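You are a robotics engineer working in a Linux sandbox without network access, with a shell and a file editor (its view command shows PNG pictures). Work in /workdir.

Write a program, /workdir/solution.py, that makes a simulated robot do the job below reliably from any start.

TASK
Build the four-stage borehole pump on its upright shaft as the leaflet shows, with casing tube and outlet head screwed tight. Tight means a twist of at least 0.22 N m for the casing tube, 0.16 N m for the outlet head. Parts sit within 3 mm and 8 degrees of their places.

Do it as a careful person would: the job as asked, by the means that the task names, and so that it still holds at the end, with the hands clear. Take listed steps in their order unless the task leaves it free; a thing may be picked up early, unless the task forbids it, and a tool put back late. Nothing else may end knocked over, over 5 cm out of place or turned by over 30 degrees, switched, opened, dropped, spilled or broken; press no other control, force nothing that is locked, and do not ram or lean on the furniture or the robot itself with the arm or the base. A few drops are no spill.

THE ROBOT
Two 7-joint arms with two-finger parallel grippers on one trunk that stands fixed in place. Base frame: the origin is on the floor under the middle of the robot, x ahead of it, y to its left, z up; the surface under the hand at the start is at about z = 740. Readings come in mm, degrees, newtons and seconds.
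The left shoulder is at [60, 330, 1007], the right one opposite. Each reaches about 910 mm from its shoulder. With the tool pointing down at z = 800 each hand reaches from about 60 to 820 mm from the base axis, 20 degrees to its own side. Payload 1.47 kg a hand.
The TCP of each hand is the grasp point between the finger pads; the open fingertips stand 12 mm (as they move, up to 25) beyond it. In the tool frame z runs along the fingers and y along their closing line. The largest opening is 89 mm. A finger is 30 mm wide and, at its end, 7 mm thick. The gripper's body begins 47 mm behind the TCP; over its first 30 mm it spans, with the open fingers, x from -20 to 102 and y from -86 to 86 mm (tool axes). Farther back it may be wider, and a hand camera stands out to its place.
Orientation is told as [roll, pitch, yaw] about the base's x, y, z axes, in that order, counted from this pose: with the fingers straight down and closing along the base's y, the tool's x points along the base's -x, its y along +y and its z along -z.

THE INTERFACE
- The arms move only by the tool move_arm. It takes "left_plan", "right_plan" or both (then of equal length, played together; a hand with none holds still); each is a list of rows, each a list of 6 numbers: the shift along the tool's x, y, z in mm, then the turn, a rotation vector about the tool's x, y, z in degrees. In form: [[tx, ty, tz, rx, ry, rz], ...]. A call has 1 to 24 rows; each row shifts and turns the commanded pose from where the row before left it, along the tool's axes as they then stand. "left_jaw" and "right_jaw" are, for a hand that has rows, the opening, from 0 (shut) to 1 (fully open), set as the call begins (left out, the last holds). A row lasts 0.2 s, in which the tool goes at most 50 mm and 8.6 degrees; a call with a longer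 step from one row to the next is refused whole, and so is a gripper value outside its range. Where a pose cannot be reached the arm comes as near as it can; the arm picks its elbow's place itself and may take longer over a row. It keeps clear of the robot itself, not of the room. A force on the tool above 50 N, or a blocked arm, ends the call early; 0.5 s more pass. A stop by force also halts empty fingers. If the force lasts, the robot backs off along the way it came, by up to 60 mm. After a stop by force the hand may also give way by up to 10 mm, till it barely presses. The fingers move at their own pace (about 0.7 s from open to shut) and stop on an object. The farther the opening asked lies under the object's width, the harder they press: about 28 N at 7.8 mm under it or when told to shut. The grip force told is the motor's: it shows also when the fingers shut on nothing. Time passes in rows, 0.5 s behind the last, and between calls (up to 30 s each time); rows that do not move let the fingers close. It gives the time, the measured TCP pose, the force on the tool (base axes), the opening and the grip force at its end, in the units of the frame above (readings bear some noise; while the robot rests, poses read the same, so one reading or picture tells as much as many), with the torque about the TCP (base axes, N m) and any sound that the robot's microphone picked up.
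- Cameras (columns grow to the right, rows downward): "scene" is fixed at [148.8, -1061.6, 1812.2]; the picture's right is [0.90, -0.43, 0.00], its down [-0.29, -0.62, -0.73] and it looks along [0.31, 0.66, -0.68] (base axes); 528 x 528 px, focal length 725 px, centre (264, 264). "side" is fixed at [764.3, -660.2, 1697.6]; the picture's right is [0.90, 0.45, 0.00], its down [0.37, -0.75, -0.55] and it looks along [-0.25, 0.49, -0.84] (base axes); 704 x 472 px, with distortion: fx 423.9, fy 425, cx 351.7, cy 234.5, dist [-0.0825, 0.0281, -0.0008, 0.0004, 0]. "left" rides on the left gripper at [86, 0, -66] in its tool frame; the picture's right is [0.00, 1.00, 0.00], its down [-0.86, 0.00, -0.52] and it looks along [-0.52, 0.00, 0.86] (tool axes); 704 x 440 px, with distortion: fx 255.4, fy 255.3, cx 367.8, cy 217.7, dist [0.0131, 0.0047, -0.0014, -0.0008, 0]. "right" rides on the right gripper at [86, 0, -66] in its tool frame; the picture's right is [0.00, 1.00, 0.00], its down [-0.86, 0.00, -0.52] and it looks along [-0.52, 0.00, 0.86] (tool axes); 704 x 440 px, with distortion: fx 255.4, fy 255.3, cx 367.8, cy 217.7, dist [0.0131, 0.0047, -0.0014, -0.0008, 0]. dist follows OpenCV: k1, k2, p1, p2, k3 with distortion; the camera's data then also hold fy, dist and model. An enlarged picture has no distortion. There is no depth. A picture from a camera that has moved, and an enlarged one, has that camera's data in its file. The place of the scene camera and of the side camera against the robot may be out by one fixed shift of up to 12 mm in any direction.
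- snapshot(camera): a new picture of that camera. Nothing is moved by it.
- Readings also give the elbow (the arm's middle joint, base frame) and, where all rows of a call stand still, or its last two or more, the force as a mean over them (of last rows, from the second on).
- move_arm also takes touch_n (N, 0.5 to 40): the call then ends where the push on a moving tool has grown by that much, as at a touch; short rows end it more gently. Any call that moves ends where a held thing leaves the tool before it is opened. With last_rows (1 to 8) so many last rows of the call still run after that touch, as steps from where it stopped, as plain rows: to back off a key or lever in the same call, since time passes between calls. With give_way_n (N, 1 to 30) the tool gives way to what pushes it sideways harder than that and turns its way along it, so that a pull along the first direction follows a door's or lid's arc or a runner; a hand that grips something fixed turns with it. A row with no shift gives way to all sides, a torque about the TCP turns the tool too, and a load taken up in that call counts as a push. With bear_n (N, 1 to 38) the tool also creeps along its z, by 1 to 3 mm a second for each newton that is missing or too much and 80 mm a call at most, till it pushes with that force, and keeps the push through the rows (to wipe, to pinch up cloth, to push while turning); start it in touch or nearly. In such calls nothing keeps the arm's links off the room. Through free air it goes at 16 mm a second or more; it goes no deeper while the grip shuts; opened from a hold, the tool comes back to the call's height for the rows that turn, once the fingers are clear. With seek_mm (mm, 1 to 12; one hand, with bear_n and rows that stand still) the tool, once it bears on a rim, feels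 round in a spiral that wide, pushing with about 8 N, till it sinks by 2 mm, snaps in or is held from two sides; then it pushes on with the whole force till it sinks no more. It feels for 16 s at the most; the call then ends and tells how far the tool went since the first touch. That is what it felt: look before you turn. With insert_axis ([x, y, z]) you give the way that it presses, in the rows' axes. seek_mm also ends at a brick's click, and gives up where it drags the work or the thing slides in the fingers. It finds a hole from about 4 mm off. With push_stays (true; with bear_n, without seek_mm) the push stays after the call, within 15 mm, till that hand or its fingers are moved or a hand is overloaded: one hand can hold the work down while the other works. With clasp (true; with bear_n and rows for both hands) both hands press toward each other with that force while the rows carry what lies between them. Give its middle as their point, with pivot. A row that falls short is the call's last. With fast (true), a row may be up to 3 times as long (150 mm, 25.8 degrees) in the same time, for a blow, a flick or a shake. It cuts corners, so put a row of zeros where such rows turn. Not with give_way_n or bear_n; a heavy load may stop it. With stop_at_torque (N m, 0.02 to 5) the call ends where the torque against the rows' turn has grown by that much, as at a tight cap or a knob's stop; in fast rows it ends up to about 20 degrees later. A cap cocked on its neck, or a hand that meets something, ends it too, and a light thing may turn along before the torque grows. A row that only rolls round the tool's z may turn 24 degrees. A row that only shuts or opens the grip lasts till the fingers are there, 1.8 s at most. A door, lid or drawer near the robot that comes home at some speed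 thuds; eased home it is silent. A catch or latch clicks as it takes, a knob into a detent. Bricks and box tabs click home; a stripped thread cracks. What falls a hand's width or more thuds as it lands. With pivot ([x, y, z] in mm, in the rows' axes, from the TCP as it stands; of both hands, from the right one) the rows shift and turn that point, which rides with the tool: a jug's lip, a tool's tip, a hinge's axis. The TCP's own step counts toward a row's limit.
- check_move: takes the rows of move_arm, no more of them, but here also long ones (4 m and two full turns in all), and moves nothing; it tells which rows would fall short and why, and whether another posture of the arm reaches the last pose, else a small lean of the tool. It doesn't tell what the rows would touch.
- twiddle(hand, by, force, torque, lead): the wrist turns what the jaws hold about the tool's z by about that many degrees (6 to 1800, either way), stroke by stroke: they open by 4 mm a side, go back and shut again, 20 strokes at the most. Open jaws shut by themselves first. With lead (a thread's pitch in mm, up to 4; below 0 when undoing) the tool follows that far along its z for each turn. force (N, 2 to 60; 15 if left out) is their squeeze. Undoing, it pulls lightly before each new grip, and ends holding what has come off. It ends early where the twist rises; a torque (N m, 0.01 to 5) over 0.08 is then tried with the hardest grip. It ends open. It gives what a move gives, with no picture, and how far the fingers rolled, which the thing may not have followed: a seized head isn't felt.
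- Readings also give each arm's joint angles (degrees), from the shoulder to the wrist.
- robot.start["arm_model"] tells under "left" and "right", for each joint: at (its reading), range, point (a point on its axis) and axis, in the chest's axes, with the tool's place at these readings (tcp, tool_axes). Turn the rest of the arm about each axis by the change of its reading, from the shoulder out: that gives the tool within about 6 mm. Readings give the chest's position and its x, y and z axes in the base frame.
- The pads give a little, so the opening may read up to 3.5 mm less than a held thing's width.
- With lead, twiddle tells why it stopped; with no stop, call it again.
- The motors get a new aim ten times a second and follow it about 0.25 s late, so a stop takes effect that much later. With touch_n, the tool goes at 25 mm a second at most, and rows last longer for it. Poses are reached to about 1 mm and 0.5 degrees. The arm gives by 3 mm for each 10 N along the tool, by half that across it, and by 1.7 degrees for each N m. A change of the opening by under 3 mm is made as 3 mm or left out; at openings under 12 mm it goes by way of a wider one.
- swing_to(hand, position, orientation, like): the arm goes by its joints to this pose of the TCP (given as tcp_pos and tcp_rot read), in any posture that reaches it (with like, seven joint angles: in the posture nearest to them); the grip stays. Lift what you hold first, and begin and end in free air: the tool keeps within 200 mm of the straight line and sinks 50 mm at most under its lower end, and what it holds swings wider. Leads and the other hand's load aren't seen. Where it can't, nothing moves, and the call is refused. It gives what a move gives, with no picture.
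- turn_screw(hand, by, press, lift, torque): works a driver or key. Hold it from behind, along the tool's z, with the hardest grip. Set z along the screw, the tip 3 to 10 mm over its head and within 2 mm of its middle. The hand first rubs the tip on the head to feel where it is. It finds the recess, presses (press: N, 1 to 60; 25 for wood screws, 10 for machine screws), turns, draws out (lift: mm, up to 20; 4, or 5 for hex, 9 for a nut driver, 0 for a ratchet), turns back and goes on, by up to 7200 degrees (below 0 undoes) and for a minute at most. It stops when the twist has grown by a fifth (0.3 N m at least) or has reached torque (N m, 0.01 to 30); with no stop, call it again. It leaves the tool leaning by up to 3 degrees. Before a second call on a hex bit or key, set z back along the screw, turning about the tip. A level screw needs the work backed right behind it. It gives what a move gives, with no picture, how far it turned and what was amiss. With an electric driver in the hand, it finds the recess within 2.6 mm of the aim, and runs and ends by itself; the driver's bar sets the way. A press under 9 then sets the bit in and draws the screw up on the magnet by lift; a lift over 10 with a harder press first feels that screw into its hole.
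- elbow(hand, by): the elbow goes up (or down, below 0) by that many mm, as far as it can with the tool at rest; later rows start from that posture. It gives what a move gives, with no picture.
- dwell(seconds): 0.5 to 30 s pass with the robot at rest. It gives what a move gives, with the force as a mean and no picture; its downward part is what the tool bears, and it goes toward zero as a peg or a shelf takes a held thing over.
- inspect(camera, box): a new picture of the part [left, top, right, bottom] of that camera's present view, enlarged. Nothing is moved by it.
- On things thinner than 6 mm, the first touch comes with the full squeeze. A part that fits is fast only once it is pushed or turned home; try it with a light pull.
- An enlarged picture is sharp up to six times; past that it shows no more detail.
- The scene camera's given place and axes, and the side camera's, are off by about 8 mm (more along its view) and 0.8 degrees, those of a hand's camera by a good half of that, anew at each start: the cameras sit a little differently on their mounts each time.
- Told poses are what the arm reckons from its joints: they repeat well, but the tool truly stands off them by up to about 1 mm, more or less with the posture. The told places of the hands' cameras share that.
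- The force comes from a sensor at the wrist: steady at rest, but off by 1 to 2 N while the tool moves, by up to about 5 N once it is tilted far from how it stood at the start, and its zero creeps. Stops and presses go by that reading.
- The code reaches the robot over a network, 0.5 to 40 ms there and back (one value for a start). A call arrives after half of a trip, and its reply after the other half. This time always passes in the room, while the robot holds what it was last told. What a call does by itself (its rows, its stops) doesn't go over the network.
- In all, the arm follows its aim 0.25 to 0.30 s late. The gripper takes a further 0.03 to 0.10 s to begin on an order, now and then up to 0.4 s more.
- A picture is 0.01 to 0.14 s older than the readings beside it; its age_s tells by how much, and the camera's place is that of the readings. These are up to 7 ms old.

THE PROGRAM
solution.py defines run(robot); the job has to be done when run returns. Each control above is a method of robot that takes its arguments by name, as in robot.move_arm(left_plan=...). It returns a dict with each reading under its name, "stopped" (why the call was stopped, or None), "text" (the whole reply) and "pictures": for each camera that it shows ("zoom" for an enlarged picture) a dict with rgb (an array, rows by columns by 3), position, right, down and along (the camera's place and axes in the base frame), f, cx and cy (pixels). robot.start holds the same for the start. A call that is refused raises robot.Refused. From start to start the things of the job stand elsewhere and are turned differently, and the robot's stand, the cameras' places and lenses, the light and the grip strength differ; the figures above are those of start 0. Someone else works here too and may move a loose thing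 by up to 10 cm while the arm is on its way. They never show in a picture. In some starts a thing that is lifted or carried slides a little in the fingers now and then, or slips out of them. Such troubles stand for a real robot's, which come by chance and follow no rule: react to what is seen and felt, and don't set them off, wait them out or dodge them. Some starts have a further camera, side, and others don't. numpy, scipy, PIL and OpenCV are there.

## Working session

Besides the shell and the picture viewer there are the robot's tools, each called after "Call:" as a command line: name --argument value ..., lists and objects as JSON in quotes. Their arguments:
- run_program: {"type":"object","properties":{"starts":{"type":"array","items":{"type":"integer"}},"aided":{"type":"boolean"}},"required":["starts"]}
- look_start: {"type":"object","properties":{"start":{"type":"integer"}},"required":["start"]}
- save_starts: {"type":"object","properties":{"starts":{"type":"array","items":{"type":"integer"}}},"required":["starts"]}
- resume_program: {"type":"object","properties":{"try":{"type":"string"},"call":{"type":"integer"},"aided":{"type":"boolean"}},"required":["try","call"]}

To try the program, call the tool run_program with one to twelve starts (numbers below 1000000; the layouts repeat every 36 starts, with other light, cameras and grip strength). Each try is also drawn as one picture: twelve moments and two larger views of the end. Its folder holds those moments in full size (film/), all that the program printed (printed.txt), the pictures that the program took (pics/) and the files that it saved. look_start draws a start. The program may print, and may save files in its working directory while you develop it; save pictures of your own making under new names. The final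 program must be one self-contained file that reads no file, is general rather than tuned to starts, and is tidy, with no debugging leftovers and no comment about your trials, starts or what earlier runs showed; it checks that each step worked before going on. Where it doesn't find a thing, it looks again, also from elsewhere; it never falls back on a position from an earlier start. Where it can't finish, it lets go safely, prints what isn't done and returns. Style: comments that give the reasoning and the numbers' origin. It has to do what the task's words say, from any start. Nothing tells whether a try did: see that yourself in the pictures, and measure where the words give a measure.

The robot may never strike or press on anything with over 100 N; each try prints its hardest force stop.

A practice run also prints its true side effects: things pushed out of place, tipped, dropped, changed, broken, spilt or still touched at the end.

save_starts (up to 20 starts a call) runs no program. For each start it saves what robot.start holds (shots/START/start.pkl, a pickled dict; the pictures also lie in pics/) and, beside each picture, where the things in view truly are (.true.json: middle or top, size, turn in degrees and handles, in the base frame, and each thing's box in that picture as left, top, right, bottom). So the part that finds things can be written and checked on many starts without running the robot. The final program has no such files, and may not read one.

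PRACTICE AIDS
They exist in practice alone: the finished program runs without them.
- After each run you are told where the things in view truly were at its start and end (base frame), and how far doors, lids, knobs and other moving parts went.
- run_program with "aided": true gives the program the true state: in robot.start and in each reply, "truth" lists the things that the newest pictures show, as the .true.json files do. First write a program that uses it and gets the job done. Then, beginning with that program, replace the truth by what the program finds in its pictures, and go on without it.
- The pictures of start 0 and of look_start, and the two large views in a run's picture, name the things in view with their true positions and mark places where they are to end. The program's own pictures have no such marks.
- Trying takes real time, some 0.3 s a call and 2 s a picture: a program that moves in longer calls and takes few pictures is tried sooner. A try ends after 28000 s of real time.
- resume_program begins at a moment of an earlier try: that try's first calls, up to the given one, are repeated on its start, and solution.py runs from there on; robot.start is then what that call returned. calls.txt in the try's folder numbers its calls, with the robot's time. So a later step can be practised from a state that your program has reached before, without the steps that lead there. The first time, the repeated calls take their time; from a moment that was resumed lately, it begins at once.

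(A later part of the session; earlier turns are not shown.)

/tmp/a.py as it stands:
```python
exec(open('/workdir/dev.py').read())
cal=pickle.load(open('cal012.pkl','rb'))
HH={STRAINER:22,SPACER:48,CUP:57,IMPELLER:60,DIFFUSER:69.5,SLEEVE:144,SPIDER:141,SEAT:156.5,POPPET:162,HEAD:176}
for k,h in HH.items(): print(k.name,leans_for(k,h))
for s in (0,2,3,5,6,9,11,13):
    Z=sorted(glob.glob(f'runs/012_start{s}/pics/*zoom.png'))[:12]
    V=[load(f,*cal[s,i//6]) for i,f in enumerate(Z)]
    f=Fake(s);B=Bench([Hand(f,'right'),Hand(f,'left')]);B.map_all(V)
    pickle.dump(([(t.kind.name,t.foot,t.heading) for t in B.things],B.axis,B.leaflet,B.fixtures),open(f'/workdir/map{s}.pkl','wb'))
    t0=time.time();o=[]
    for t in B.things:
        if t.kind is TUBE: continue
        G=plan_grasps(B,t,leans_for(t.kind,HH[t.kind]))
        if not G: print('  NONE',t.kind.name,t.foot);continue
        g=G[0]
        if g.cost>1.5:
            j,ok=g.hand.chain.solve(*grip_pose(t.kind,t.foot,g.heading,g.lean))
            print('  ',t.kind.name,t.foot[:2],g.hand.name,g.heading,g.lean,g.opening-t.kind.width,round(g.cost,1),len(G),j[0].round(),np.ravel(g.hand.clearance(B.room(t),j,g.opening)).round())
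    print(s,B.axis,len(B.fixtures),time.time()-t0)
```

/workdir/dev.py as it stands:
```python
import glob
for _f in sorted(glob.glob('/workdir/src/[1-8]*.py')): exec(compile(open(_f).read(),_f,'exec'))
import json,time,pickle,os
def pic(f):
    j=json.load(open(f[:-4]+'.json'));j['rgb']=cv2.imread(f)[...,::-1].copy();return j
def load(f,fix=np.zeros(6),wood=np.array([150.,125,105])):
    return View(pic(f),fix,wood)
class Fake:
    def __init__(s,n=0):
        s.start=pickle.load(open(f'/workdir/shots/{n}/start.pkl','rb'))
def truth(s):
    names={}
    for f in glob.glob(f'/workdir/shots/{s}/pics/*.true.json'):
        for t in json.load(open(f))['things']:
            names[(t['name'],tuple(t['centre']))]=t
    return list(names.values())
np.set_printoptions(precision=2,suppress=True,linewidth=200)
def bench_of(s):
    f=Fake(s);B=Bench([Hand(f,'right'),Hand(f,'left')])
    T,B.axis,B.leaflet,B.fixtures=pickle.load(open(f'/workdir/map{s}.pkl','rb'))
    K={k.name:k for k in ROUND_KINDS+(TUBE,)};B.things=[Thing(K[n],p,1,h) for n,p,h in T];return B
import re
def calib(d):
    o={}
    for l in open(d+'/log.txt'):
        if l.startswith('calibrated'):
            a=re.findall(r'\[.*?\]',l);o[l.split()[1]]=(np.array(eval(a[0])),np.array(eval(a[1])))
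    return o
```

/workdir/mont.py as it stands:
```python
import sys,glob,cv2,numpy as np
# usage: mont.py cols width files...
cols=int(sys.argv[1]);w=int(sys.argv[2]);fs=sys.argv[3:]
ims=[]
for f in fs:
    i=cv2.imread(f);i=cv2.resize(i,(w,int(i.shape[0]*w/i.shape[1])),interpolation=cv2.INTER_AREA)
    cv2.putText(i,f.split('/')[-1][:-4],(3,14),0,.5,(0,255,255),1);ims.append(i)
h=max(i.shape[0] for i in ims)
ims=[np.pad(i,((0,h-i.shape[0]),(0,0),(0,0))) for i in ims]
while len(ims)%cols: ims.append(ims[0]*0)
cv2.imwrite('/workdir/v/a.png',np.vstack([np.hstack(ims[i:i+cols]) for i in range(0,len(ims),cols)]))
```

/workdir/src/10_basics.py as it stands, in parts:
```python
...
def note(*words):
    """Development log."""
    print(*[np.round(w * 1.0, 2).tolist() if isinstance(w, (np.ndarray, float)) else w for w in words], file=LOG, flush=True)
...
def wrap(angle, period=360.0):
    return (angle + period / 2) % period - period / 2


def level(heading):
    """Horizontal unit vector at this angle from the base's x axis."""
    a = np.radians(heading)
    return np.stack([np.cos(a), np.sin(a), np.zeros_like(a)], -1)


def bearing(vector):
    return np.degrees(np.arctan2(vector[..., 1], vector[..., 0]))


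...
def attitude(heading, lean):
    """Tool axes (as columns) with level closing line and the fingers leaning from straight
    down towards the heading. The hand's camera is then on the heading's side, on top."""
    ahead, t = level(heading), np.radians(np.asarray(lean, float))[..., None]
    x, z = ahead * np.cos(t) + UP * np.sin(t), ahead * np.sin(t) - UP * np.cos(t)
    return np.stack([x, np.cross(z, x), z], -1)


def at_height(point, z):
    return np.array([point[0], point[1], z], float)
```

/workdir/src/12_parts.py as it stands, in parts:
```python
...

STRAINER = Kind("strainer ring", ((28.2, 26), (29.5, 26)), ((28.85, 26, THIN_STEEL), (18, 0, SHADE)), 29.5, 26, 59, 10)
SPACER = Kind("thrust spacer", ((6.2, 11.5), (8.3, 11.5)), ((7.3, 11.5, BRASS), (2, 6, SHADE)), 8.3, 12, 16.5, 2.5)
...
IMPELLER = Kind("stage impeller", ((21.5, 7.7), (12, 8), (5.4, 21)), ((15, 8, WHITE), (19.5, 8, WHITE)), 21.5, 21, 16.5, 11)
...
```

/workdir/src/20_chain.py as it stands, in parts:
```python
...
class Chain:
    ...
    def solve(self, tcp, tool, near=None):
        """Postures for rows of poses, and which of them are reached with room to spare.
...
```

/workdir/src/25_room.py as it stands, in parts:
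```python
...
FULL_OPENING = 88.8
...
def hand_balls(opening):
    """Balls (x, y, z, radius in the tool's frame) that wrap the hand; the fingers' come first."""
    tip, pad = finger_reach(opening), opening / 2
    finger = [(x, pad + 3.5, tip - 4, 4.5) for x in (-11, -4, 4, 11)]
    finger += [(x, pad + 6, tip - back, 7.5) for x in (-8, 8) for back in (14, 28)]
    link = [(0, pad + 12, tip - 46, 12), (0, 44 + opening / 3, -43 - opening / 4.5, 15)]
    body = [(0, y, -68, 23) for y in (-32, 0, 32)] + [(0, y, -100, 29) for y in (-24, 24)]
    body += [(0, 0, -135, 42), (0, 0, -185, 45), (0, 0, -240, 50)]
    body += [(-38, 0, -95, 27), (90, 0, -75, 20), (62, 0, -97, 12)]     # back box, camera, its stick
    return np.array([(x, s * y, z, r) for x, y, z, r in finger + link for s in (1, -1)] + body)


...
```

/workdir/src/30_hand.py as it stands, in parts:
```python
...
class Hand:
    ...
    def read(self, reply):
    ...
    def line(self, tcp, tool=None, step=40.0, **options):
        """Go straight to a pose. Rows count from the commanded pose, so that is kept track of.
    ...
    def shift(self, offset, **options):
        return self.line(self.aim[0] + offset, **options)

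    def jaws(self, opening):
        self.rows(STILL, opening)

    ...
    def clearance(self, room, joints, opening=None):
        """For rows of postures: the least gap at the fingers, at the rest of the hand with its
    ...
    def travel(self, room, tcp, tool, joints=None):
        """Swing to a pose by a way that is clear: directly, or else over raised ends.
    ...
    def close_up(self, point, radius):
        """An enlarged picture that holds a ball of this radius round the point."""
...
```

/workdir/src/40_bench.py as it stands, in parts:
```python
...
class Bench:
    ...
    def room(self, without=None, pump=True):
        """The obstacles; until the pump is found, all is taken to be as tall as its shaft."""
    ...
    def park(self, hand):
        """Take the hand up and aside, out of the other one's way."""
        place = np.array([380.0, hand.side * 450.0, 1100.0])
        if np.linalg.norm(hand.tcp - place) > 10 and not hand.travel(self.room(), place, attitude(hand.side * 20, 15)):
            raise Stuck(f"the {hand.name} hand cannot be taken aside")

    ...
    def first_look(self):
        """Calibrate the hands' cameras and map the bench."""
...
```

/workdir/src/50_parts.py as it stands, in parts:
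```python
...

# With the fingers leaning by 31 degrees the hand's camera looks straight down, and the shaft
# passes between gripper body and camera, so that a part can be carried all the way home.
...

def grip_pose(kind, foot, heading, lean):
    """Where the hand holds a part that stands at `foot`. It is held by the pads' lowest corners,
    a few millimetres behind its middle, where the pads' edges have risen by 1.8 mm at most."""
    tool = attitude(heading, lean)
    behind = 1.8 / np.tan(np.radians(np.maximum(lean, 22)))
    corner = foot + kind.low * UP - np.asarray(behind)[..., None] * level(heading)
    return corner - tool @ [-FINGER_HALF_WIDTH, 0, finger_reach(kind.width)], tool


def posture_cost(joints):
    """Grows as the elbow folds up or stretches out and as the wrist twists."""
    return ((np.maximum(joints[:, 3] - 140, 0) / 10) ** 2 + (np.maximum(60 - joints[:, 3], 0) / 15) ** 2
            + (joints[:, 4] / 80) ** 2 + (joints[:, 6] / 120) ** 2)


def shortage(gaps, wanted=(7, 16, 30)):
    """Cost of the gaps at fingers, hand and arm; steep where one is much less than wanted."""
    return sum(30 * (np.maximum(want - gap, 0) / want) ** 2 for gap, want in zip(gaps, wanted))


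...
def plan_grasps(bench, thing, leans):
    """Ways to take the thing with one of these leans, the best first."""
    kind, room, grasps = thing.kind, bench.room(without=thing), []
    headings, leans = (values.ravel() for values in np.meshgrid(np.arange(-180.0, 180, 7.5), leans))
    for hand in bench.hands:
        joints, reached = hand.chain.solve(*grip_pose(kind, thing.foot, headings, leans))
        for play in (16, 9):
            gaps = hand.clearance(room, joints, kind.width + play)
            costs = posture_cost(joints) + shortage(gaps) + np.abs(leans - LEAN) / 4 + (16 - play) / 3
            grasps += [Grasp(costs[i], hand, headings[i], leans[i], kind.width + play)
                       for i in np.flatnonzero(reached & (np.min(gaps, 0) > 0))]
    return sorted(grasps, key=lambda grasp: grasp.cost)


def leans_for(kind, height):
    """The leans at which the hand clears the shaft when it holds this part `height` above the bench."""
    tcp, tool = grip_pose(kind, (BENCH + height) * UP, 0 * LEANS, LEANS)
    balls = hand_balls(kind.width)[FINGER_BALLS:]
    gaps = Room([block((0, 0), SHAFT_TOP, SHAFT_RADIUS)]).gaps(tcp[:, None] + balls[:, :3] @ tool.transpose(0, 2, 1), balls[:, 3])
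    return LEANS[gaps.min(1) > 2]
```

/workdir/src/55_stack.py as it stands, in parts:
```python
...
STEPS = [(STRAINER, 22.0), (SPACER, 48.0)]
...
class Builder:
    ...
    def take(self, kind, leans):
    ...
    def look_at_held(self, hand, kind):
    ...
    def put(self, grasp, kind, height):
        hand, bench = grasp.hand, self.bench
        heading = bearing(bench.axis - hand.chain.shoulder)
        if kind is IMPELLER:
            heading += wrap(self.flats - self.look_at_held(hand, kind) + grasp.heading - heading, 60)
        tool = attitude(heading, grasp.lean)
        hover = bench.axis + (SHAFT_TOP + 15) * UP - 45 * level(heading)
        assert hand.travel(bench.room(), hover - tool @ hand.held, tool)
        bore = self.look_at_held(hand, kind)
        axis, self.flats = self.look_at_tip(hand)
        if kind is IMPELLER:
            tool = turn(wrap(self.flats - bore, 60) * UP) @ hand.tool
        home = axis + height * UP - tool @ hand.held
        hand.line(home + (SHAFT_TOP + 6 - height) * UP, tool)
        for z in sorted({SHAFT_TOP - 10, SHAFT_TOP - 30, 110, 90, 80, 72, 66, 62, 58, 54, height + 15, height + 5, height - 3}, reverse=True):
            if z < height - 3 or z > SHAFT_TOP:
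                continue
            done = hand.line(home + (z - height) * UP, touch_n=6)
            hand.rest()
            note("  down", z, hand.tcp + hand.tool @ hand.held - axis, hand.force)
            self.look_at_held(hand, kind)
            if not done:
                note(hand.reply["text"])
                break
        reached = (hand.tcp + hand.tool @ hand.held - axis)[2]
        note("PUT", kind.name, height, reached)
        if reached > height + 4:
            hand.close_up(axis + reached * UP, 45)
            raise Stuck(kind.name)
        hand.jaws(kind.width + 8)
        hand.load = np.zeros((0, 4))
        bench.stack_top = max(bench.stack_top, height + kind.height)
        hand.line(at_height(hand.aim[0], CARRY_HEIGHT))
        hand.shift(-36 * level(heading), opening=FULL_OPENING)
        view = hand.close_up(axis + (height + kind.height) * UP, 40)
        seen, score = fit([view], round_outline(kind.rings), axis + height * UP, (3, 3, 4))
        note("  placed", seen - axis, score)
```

```bash
cd /workdir; sed -n '/ tip /,$p' runs/014_start0/log.txt | grep -v -e picture -e ' 2 {}' | cut -c1-500
```

```text
  tip left [566.5, -60.93, 897.0] -29.63 0.96
  rows left 67.7 1 {'touch_n': 6} tcp [565.9, -59.9, 922.2] err [0.28, -0.06, -0.47] F [0.0, -0.1, -0.2] T [0.02, 0.01, 0.0] w 58.8  
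  down 147.0 [0.23, -0.19, 147.04] [0.1, -0.2, -0.3]
  held [-0.04, -0.04, 0.44] 0.82 [-16.98, 0.37, 30.89]
  rows left 70.1 1 {'touch_n': 6} tcp [565.3, -59.7, 902.8] err [-0.32, 0.14, 0.13] F [-0.2, -0.1, 0.1] T [0.02, -0.01, 0.01] w 58.8  
  down 127.0 [-0.46, 0.21, 127.38] [-0.4, 0.1, -0.2]
  held [-0.07, -0.22, -0.33] 0.83 [-17.09, 0.59, 31.21]
  rows left 72.4 1 {'touch_n': 6} tcp [565.4, -59.8, 886.0] err [-0.22, 0.04, 0.33] F [0.1, 0.2, 0.0] T [-0.01, 0.04, -0.02] w 58.8  
  down 110 [-0.33, -0.21, 110.34] [0.0, 0.2, -0.4]
  held [-0.04, 0.19, 0.0] 0.83 [-17.21, 0.46, 31.14]
  rows left 74.8 1 {'touch_n': 6} tcp [564.9, -59.3, 865.5] err [-0.72, 0.54, -0.17] F [-0.2, 0.4, 0.0] T [-0.03, -0.01, -0.02] w 58.8  
  down 90 [-0.62, 0.33, 89.95] [0.0, 0.1, -0.2]
  held [0.11, -0.33, 0.22] 0.85 [-16.84, 0.66, 31.1]
  rows left 76.9 1 {'touch_n': 6} tcp [565.2, -59.7, 856.1] err [-0.42, 0.14, 0.43] F [0.0, 0.2, -0.2] T [-0.02, 0.01, -0.02] w 58.8  
  down 80 [-0.55, -0.26, 80.57] [-0.2, 0.4, 0.1]
  held [-0.22, 0.22, -0.44] 0.74 [-17.34, 0.62, 31.32]
  rows left 78.8 1 {'touch_n': 6} tcp [565.2, -59.6, 847.5] err [-0.42, 0.24, -0.17] F [-0.2, 0.0, -0.1] T [0.01, -0.02, 0.0] w 58.8  
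  down 72 [-0.68, 0.06, 71.72] [0.1, -0.1, -0.1]
  held [0.26, -0.15, 0.22] 0.71 [-16.97, 0.58, 31.28]
  rows left 80.7 1 {'touch_n': 6} tcp [565.6, -60.1, 844.9] err [-0.02, -0.26, 3.23] F [-1.8, 1.1, 4.4] T [0.0, -0.06, 0.01] w 58.8  
  down 66 [0.23, -0.78, 69.36] [-1.9, 1.5, 4.1]
  held [-0.26, 0.37, 0.0] 0.71 [-17.34, 0.44, 31.06]
  rows left 82.8 1 {'touch_n': 6} tcp [565.5, -60.1, 844.8] err [0.0, 0.0, 0.0] F [-0.7, 0.6, 0.4] T [-0.04, -0.03, -0.04] w 58.8 stopped in row 1 (left hand): the force on the tool changed by as much as was asked; the commanded pose now lies on the row's line, as far along as the tool got 
  down 62 [-0.19, -0.04, 69.45] [0.1, 0.0, 0.1]
  held [0.07, -0.04, -0.11] 0.72 [-17.33, 0.43, 31.19]
t: 83.8
left_tcp_pos: [565.7, -59.8, 845.0]
left_tcp_rot: [0.2, 31.1, 142.4]
left_contact_force: [0.1, 0.0, 0.1]
left_mean force: [-0.68, 0.42, 0.34]
left_ft_torque: [0.0, 0.02, -0.01]
left_grip_width: 58.8
left_finger_force: 27.9
left_joint angles: [37.3, 26.8, 0.4, 116.5, 0.3, 5.6, -0.3]
left_elbow: [201.9, 221.0, 1245.0]
right_tcp_pos: [379.9, -450.0, 1100.2]
right_tcp_rot: [0.1, 15.1, 160.2]
right_contact_force: [-0.6, -0.4, -0.5]
right_mean force: [-0.6, -0.38, -0.47]
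right_ft_torque: [0.06, -0.11, 0.03]
right_grip_width: 88.8
right_finger_force: 0.0
right_joint angles: [-20.1, -39.0, -0.4, 133.4, -0.2, 70.4, -0.5]
right_elbow: [-75.0, -281.0, 1268.1]
left joints allow a turn about the tool's z of: [220.0, -220.0]
chest position: [0.2, 0.2, 1007.0]
chest axes: [[1.0, 0.0, 0.0], [0.0, 1.0, 0.0], [0.0, 0.0, 1.0]]
PUT strainer ring 22.0 69.34
```

```bash
cd /workdir; ls runs/014_start0/film runs/00[78]_start0/pics | head -80; ls v
```

```text
runs/007_start0/pics:
000_left.json
000_left.png
000_right.json
000_right.png
000_scene.json
000_scene.png
000_side.json
000_side.png
002_left.json
002_left.png
004_left.json
004_left.png
007_left.json
007_left.png
009_left.json
009_left.png
012_left.json
012_left.png
064_zoom.json
064_zoom.png
069_left.json
069_left.png
070_zoom.json
070_zoom.png
073_zoom.json
073_zoom.png
075_zoom.json
075_zoom.png
077_zoom.json
077_zoom.png
088_zoom.json
088_zoom.png
090_zoom.json
090_zoom.png
092_zoom.json
092_zoom.png
094_zoom.json
094_zoom.png
107_zoom.json
107_zoom.png
109_zoom.json
109_zoom.png
111_zoom.json
111_zoom.png
113_zoom.json
113_zoom.png
125_zoom.json
125_zoom.png
128_zoom.json
128_zoom.png
130_zoom.json
130_zoom.png
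132_zoom.json
132_zoom.png
144_zoom.json
144_zoom.png
146_zoom.json
146_zoom.png
148_zoom.json
148_zoom.png
150_zoom.json
150_zoom.png

runs/008_start0/pics:
000_left.json
000_left.png
000_right.json
000_right.png
000_scene.json
000_scene.png
000_side.json
000_side.png

runs/014_start0/film:
00_0s.png
01_8s.png
02_13s.png
03_26s.png
04_33s.png
a.png
b.png
```

```bash
cd /workdir; cat > solution.py <<'E'
exec(open('/workdir/dev.py').read())
def run(robot):
    b=Builder(robot);R,L=b.hands
    c=calib('/workdir/runs/014_start0')
    for h in b.hands: h.mount,h.wood=c[h.name]
    B=b.bench;B.park(R);B.park(L)
    B.axis=np.array([566.4,-60.9,740]);tip=B.axis+157*UP
    hd=-37.5;tool=attitude(hd,31)
    L.travel(B.room(),at_height(tip,945),tool)
    L.jaws(40)
    tr=attitude(52.5,75);p=np.array([566,-61,900.])-260*level(52.5)+60*UP
    print(R.travel(B.room(),p-tr@CAMERA_ON_TOOL,tr))
    for lean,aheads in ((31,(-10,0,6,12,20,30,40,55)),(45,(5,)),(50,(5,))):
      tool=attitude(hd,lean)
      for a in aheads:
        L.line(at_height(tip-a*level(hd),930),tool)
        done=L.line(at_height(tip-a*level(hd),800),touch_n=3)
        q=(tip-L.tcp)@L.tool
        print(lean,a,done,'tip in tool',q,'above tcp',round(tip[2]-L.tcp[2],1))
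        if a in (0,5,20): R.close_up(tip,90)
        L.line(at_height(L.aim[0],930))
E
```

```text
(no output)
```

Call:
run_program --starts '[0]'

```text
start 0: the program ran to its end; ended at 85 s after 39 calls; force stops 0; side effects: none; picture: runs/015_start0/film.png
truly, at the start (base frame, mm): strainer ring middle [465.0, -4.0, 753.0], turned -54.0 degrees; thrust spacer middle [765.0, 145.0, 746.0], turned -2.0 degrees; stage cup middle [673.0, -111.0, 748.0], turned 96.0 degrees; stage impeller middle [682.0, -193.0, 750.0], turned 100.0 degrees; stage diffuser middle [410.0, -97.0, 746.0], turned 165.0 degrees; stage cup middle [636.0, 167.0, 748.0], turned -103.0 degrees; stage impeller middle [660.0, -33.0, 750.0], turned 37.0 degrees; stage diffuser middle [787.0, -406.0, 746.0], turned -4.0 degrees; stage cup middle [337.0, 139.0, 748.0], turned 57.0 degrees; stage impeller middle [500.0, -272.0, 750.0], turned 70.0 degrees; stage diffuser middle [770.0, -204.0, 746.0], turned 54.0 degrees; stage cup middle [665.0, 263.0, 748.0], turned -99.0 degrees; stage impeller middle [367.0, -234.0, 750.0], turned 150.0 degrees; stage diffuser middle [554.0, -164.0, 746.0], turned -37.0 degrees; bearing sleeve middle [457.0, 83.0, 745.0], turned -76.0 degrees; bearing spider middle [718.0, 349.0, 749.0], turned -159.0 degrees
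truly, at the end (base frame, mm): strainer ring middle [465.0, -4.0, 753.0], turned -54.0 degrees; thrust spacer middle [765.0, 145.0, 746.0], turned -2.0 degrees; stage cup middle [673.0, -111.0, 748.0], turned 96.0 degrees; stage impeller middle [682.0, -193.0, 750.0], turned 100.0 degrees; stage diffuser middle [410.0, -97.0, 746.0], turned 165.0 degrees; stage cup middle [636.0, 167.0, 748.0], turned -103.0 degrees; stage impeller middle [660.0, -33.0, 750.0], turned 37.0 degrees; stage diffuser middle [787.0, -406.0, 746.0], turned -4.0 degrees; stage cup middle [337.0, 139.0, 748.0], turned 57.0 degrees; stage impeller middle [500.0, -272.0, 750.0], turned 70.0 degrees; stage diffuser middle [770.0, -204.0, 746.0], turned 54.0 degrees; stage cup middle [665.0, 263.0, 748.0], turned -99.0 degrees; stage impeller middle [367.0, -234.0, 750.0], turned 150.0 degrees; stage diffuser middle [554.0, -164.0, 746.0], turned -37.0 degrees; bearing sleeve middle [457.0, 83.0, 745.0], turned -76.0 degrees; bearing spider middle [718.0, 349.0, 749.0], turned -159.0 degrees
True
31 -10 False tip in tool [ 14.49  -0.17 -43.77] above tcp 45.0
31 0 False tip in tool [ 26.19   0.26 -43.99] above tcp 51.2
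31 6 False tip in tool [ 36.76   0.44 -48.06] above tcp 60.2
31 12 False tip in tool [ 44.44  -0.5  -53.19] above tcp 68.4
31 20 False tip in tool [ 54.34  -0.11 -50.8 ] above tcp 71.5
31 30 False tip in tool [ 65.54   0.18 -50.98] above tcp 77.4
31 40 False tip in tool [ 77.05   0.74 -50.06] above tcp 82.8
31 55 True tip in tool [ 96.14  -0.75 -55.61] above tcp 96.9
45 5 False tip in tool [ 51.44  -0.41 -46.16] above tcp 69.0
50 5 False tip in tool [ 56.62  -0.13 -40.8 ] above tcp 69.6
```

```bash
cd /workdir; python mont.py 2 800 $(ls runs/015_start0/pics/*zoom.png) && echo ok
```

```text
ok
```

View /workdir/v/a.png

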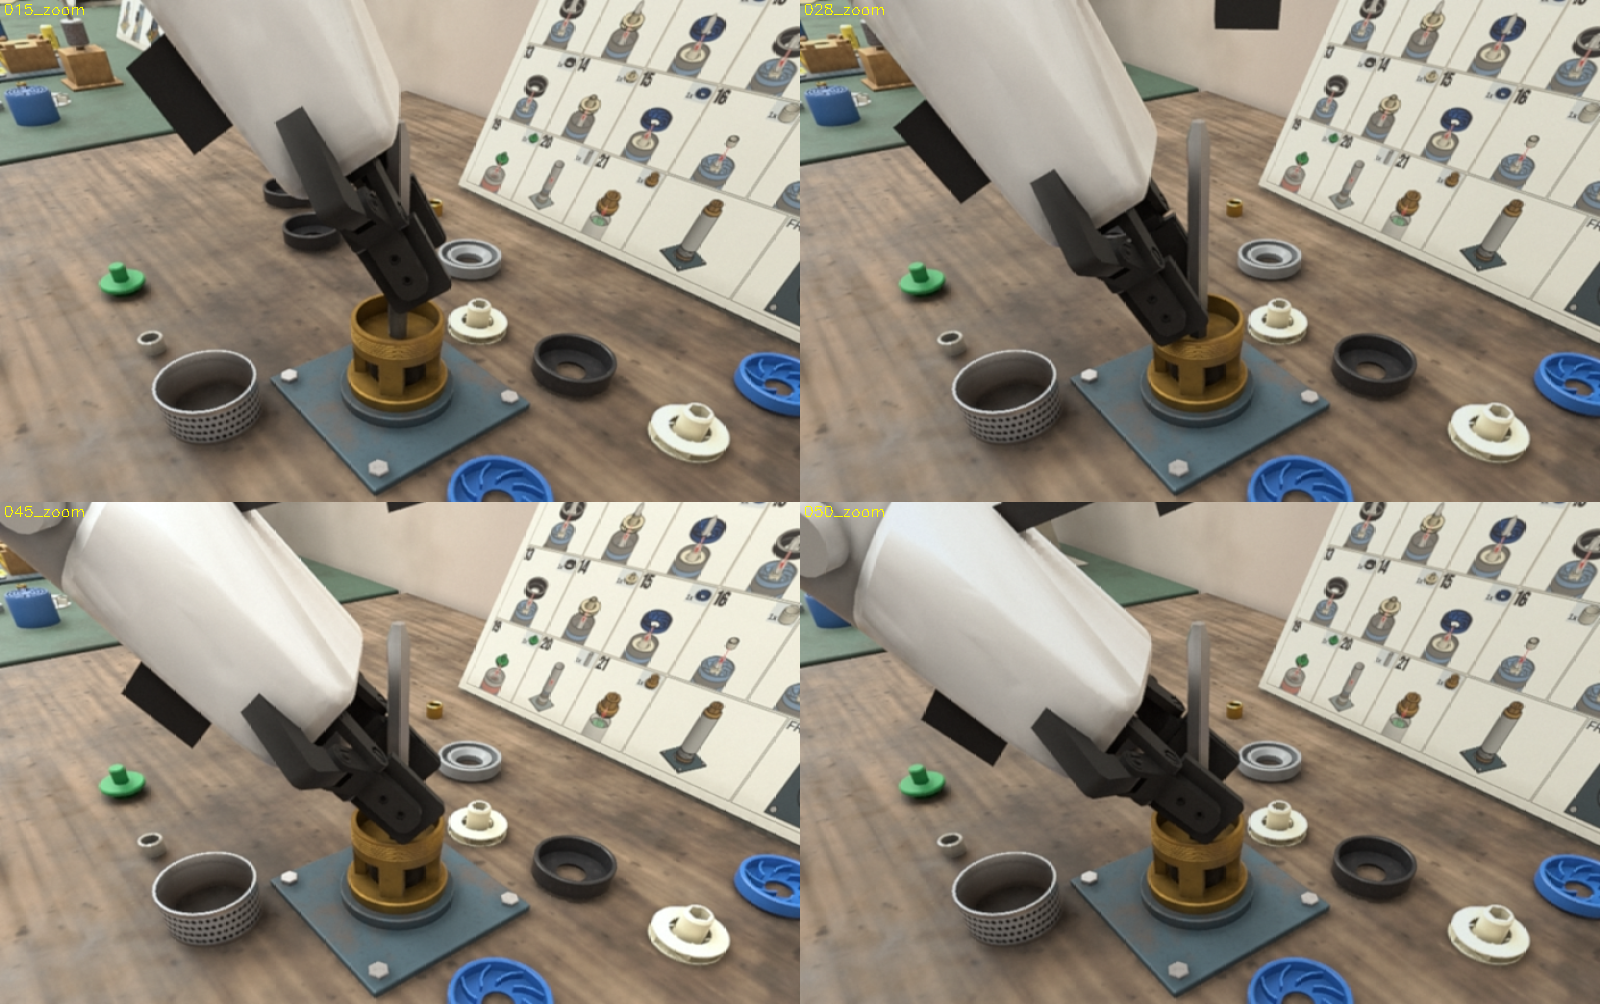

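```bash
cd /workdir; python - <<'E'
s=open('src/25_room.py').read()
s=s.replace("    body += [(0, 0, -135, 42)","    body += [(20, y, -59, 15) for y in (-14, 0, 14)]                    # the palm's front edge\n    body += [(0, 0, -135, 42)")
open('src/25_room.py','w').write(s)
s=open('src/50_parts.py').read()
a=s.index("# With the fingers");b=s.index("def grip_pose")
s=s[:a]+'''# With the fingers leaning by 44 degrees, the shaft passes in front of the palm, so that a part can
# be carried all the way home, and the hand's camera stands almost straight above the part.
LEAN = 44.0
LEANS = np.array([LEAN, 40, 50, 31, 20, 12, 4])


'''+s[b:]
s=s.replace("np.abs(leans - LEAN) / 4","np.abs(leans - LEAN) / 8")
open('src/50_parts.py','w').write(s)
s=open('src/12_parts.py').read()
s=s.replace("29.5, 26, 59, 10)","29.5, 26, 59, 15)")
open('src/12_parts.py','w').write(s)
s=open('src/55_stack.py').read()
s=s.replace("110, 90, 80, 72, 66, 62, 58, 54, ","")
s=s.replace('''            self.look_at_held(hand, kind)
            if not done:
                note(hand.reply["text"])
''','''            if not done:
                self.look_at_held(hand, kind)
''')
s=s.replace('''        heading = bearing(bench.axis - hand.chain.shoulder)
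        if kind is IMPELLER:
            heading += wrap(self.flats - self.look_at_held(hand, kind) + grasp.heading - heading, 60)
''','''        headings = np.arange(-180.0, 180, 10)
        if kind is IMPELLER:
            headings = self.flats - self.look_at_held(hand, kind) + grasp.heading + np.arange(0, 360, 60)
        joints, reached = hand.chain.solve(*grip_pose(kind, bench.axis + height * UP, headings, grasp.lean + 0 * headings))
        costs = posture_cost(joints) + shortage(hand.clearance(bench.room(pump=False), joints)) + 1e3 * ~reached
        heading = headings[costs.argmin()]
        note("  heading", heading, costs.min(), joints[costs.argmin()])
''')
s=s.replace("- 45 * level(heading)","- (kind.radius + 12) * level(heading)").replace("hand.shift(-36 * level(heading), opening=FULL_OPENING)","hand.shift(-8 * level(heading), opening=FULL_OPENING)")
open('src/55_stack.py','w').write(s)
E
python /tmp/a.py
cat > solution.py <<'E'
exec(open('/workdir/dev.py').read())
def run(robot):
    b=Builder(robot)
    b.bench.first_look()
    for kind,height in STEPS[:5]:
        b.put(b.take(kind,leans_for(kind,height)),kind,height)
E
cat > lg.sh <<'E'
#!/bin/bash
# compact view of a run's log
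grep -v -e picture -e '^  rows' -e '^  swing' -e '^    ' $1/log.txt | cut -c1-${2:-200}
E
chmod +x lg.sh
```

```text
strainer ring [44. 40. 50.]
thrust spacer [44. 40. 50.]
stage cup [44. 40. 50.]
stage impeller [44. 40. 50.]
stage diffuser [44. 40. 50.]
bearing sleeve [44. 40. 50. 31. 20. 12.  4.]
bearing spider [44. 40. 50. 31. 20. 12.  4.]
valve seat [44. 40. 50. 31. 20. 12.  4.]
poppet [44. 40. 50. 31. 20. 12.  4.]
outlet head [44. 40. 50. 31. 20. 12.  4.]
0 [565.5  -59.01 740.  ] 6 2.521425724029541
   stage impeller [343.    45.78] right 165.0 44.0 16.0 1.6 492 [  28.   38.   11.  102.   29.   72. -144.] [ 99.  43. 124.]
   bearing sleeve [636.01 112.51] left 0.0 4.0 16 16.2 17 [22. 41. -1. 93. -1. 42. 22.] [ 5.  8. 59.]
2 [565.    91.85 740.  ] 6 2.4630205631256104
   stage impeller [401.5    1.28] right 150.0 44.0 16.0 1.6 504 [  18.   36.   11.  105.   32.   68. -142.] [ 40.  33. 166.]
   stage impeller [320.    16.78] right 165.0 44.0 16.0 1.6 480 [  27.   32.   10.  111.   30.   70. -147.] [ 42.  33. 154.]
   thrust spacer [496.    78.21] right 7.5 44.0 16.0 3.1 86 [101.  52. -50. 125.  18.  -7.  47.] [ 5. 21. 90.]
3 [565.    90.92 740.  ] 6 2.5983028411865234
   stage cup [352.   -20.58] left 60.0 44.0 16 1.6 484 [ 76.  36. -11. 107. -30.  69. 145.] [ 55.  38. 190.]
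5 [565.5   38.14 740.  ] 6 2.5793938636779785
6 [565.5  -59.64 740.  ] 6 2.532301664352417
   stage diffuser [ 506.5  -424.12] right 97.5 44.0 16 1.6 252 [ -38.   36.   11.  108.   31.   68. -145.] [ 84.  20. 155.]
9 [564.   -60.17 740.  ] 6 3.155278205871582
11 [614.77  38.8  740.  ] 6 3.1166868209838867
   bearing sleeve [638.73 -28.7 ] right 7.5 4.0 16 9.1 56 [28. 48. -1. 81. -1. 47. 21.] [ 5. 11. 61.]
13 [565.   -11.06 740.  ] 6 3.1401546001434326
```

Call:
run_program --starts '[0]'

```text
start 0: the program crashed; ended at 67 s after 37 calls; force stops 0; side effects: bore strainer is still touched; picture: runs/016_start0/film.png
truly, at the start (base frame, mm): strainer ring middle [465.0, -4.0, 753.0], turned -54.0 degrees; thrust spacer middle [765.0, 145.0, 746.0], turned -2.0 degrees; stage cup middle [673.0, -111.0, 748.0], turned 96.0 degrees; stage impeller middle [682.0, -193.0, 750.0], turned 100.0 degrees; stage diffuser middle [410.0, -97.0, 746.0], turned 165.0 degrees; stage cup middle [636.0, 167.0, 748.0], turned -103.0 degrees; stage impeller middle [660.0, -33.0, 750.0], turned 37.0 degrees; stage diffuser middle [787.0, -406.0, 746.0], turned -4.0 degrees; stage cup middle [337.0, 139.0, 748.0], turned 57.0 degrees; stage impeller middle [500.0, -272.0, 750.0], turned 70.0 degrees; stage diffuser middle [770.0, -204.0, 746.0], turned 54.0 degrees; stage cup middle [665.0, 263.0, 748.0], turned -99.0 degrees; stage impeller middle [367.0, -234.0, 750.0], turned 150.0 degrees; stage diffuser middle [554.0, -164.0, 746.0], turned -37.0 degrees; bearing sleeve middle [457.0, 83.0, 745.0], turned -76.0 degrees; bearing spider middle [718.0, 349.0, 749.0], turned -159.0 degrees
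truly, at the end (base frame, mm): strainer ring middle [465.0, -4.0, 918.0], turned -54.0 degrees; thrust spacer middle [765.0, 145.0, 746.0], turned -2.0 degrees; stage cup middle [673.0, -111.0, 748.0], turned 96.0 degrees; stage impeller middle [682.0, -193.0, 750.0], turned 100.0 degrees; stage diffuser middle [410.0, -97.0, 746.0], turned 165.0 degrees; stage cup middle [636.0, 167.0, 748.0], turned -103.0 degrees; stage impeller middle [660.0, -33.0, 750.0], turned 37.0 degrees; stage diffuser middle [787.0, -406.0, 746.0], turned -4.0 degrees; stage cup middle [337.0, 139.0, 748.0], turned 57.0 degrees; stage impeller middle [500.0, -272.0, 750.0], turned 70.0 degrees; stage diffuser middle [770.0, -204.0, 746.0], turned 54.0 degrees; stage cup middle [665.0, 263.0, 748.0], turned -99.0 degrees; stage impeller middle [367.0, -234.0, 750.0], turned 150.0 degrees; stage diffuser middle [554.0, -164.0, 746.0], turned -37.0 degrees; bearing sleeve middle [457.0, 83.0, 745.0], turned -76.0 degrees; bearing spider middle [718.0, 349.0, 749.0], turned -159.0 degrees
Traceback (most recent call last):
  File "solution.py", line 6, in run
    b.put(b.take(kind,leans_for(kind,height)),kind,height)
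    ~~~~~^^^^^^^^^^^^^^^^^^^^^^^^^^^^^^^^^^^^^^^^^^^^^^^^^
  File "/workdir/src/55_stack.py", line 79, in put
    assert hand.travel(bench.room(), hover - tool @ hand.held, tool)
           ~~~~~~~~~~~^^^^^^^^^^^^^^^^^^^^^^^^^^^^^^^^^^^^^^^^^^^^^^
AssertionError
```

```bash
cd /workdir; ./lg.sh runs/016_start0
```

```text
calibrated right [0.82, -1.59, -7.54, -0.13, -0.19, -0.47] 0.15 [147.0, 129.0, 109.0]
calibrated left [2.48, 2.14, 1.8, 0.05, 0.01, -0.0] 0.17 [171.0, 146.0, 125.0]
map [567.0, -60.37, 740.0] (array([830.65, -31.25, 740.  ]), np.float64(-0.5))
TAKE strainer ring [466.0, -5.43, 740.0] left -22.5 44.0 75 0.23
  at grasp [-0.3, -0.35, 0.0] 0.91 (array([465.74,  -4.86, 740.49]), np.float64(0.9228876595932274))
  heading -40.0 37.61 [33.56, 34.84, 2.94, 123.65, -4.18, -22.38, -0.2]
  refused it found no way there; nothing moved [(array([460.46,  -2.19, 945.  ]), array([[ 0.66, -0.38,  0.64],
```

```bash
cd /workdir; ls; wc -l src/*; cat solution.py; cat dev.py; cat lg.sh
```

```text
__pycache__
cal0.py
cal012.pkl
dev.py
lg.sh
lib0.py
log.txt
m2.py
map0.pkl
map11.pkl
map13.pkl
map2.pkl
map3.pkl
map5.pkl
map6.pkl
map9.pkl
meas.py
mont.py
pics
runs
shots
solution.py
src
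start0
tr.py
v
   62 src/10_basics.py
   54 src/12_parts.py
  138 src/15_view.py
   77 src/17_fit.py
  145 src/18_find.py
   57 src/20_chain.py
   61 src/25_room.py
  163 src/30_hand.py
  104 src/40_bench.py
   59 src/50_parts.py
  107 src/55_stack.py
 1027 total
exec(open('/workdir/dev.py').read())
def run(robot):
    b=Builder(robot)
    b.bench.first_look()
    for kind,height in STEPS[:5]:
        b.put(b.take(kind,leans_for(kind,height)),kind,height)
import glob
for _f in sorted(glob.glob('/workdir/src/[1-8]*.py')): exec(compile(open(_f).read(),_f,'exec'))
import json,time,pickle,os
def pic(f):
    j=json.load(open(f[:-4]+'.json'));j['rgb']=cv2.imread(f)[...,::-1].copy();return j
def load(f,fix=np.zeros(6),wood=np.array([150.,125,105])):
    return View(pic(f),fix,wood)
class Fake:
    def __init__(s,n=0):
        s.start=pickle.load(open(f'/workdir/shots/{n}/start.pkl','rb'))
def truth(s):
    names={}
    for f in glob.glob(f'/workdir/shots/{s}/pics/*.true.json'):
        for t in json.load(open(f))['things']:
            names[(t['name'],tuple(t['centre']))]=t
    return list(names.values())
np.set_printoptions(precision=2,suppress=True,linewidth=200)
def bench_of(s):
    f=Fake(s);B=Bench([Hand(f,'right'),Hand(f,'left')])
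    T,B.axis,B.leaflet,B.fixtures=pickle.load(open(f'/workdir/map{s}.pkl','rb'))
    K={k.name:k for k in ROUND_KINDS+(TUBE,)};B.things=[Thing(K[n],p,1,h) for n,p,h in T];return B
import re
def calib(d):
    o={}
    for l in open(d+'/log.txt'):
        if l.startswith('calibrated'):
            a=re.findall(r'\[.*?\]',l);o[l.split()[1]]=(np.array(eval(a[0])),np.array(eval(a[1])))
    return o
#!/bin/bash
# compact view of a run's log
grep -v -e picture -e '^  rows' -e '^  swing' -e '^    ' $1/log.txt | cut -c1-${2:-200}
```

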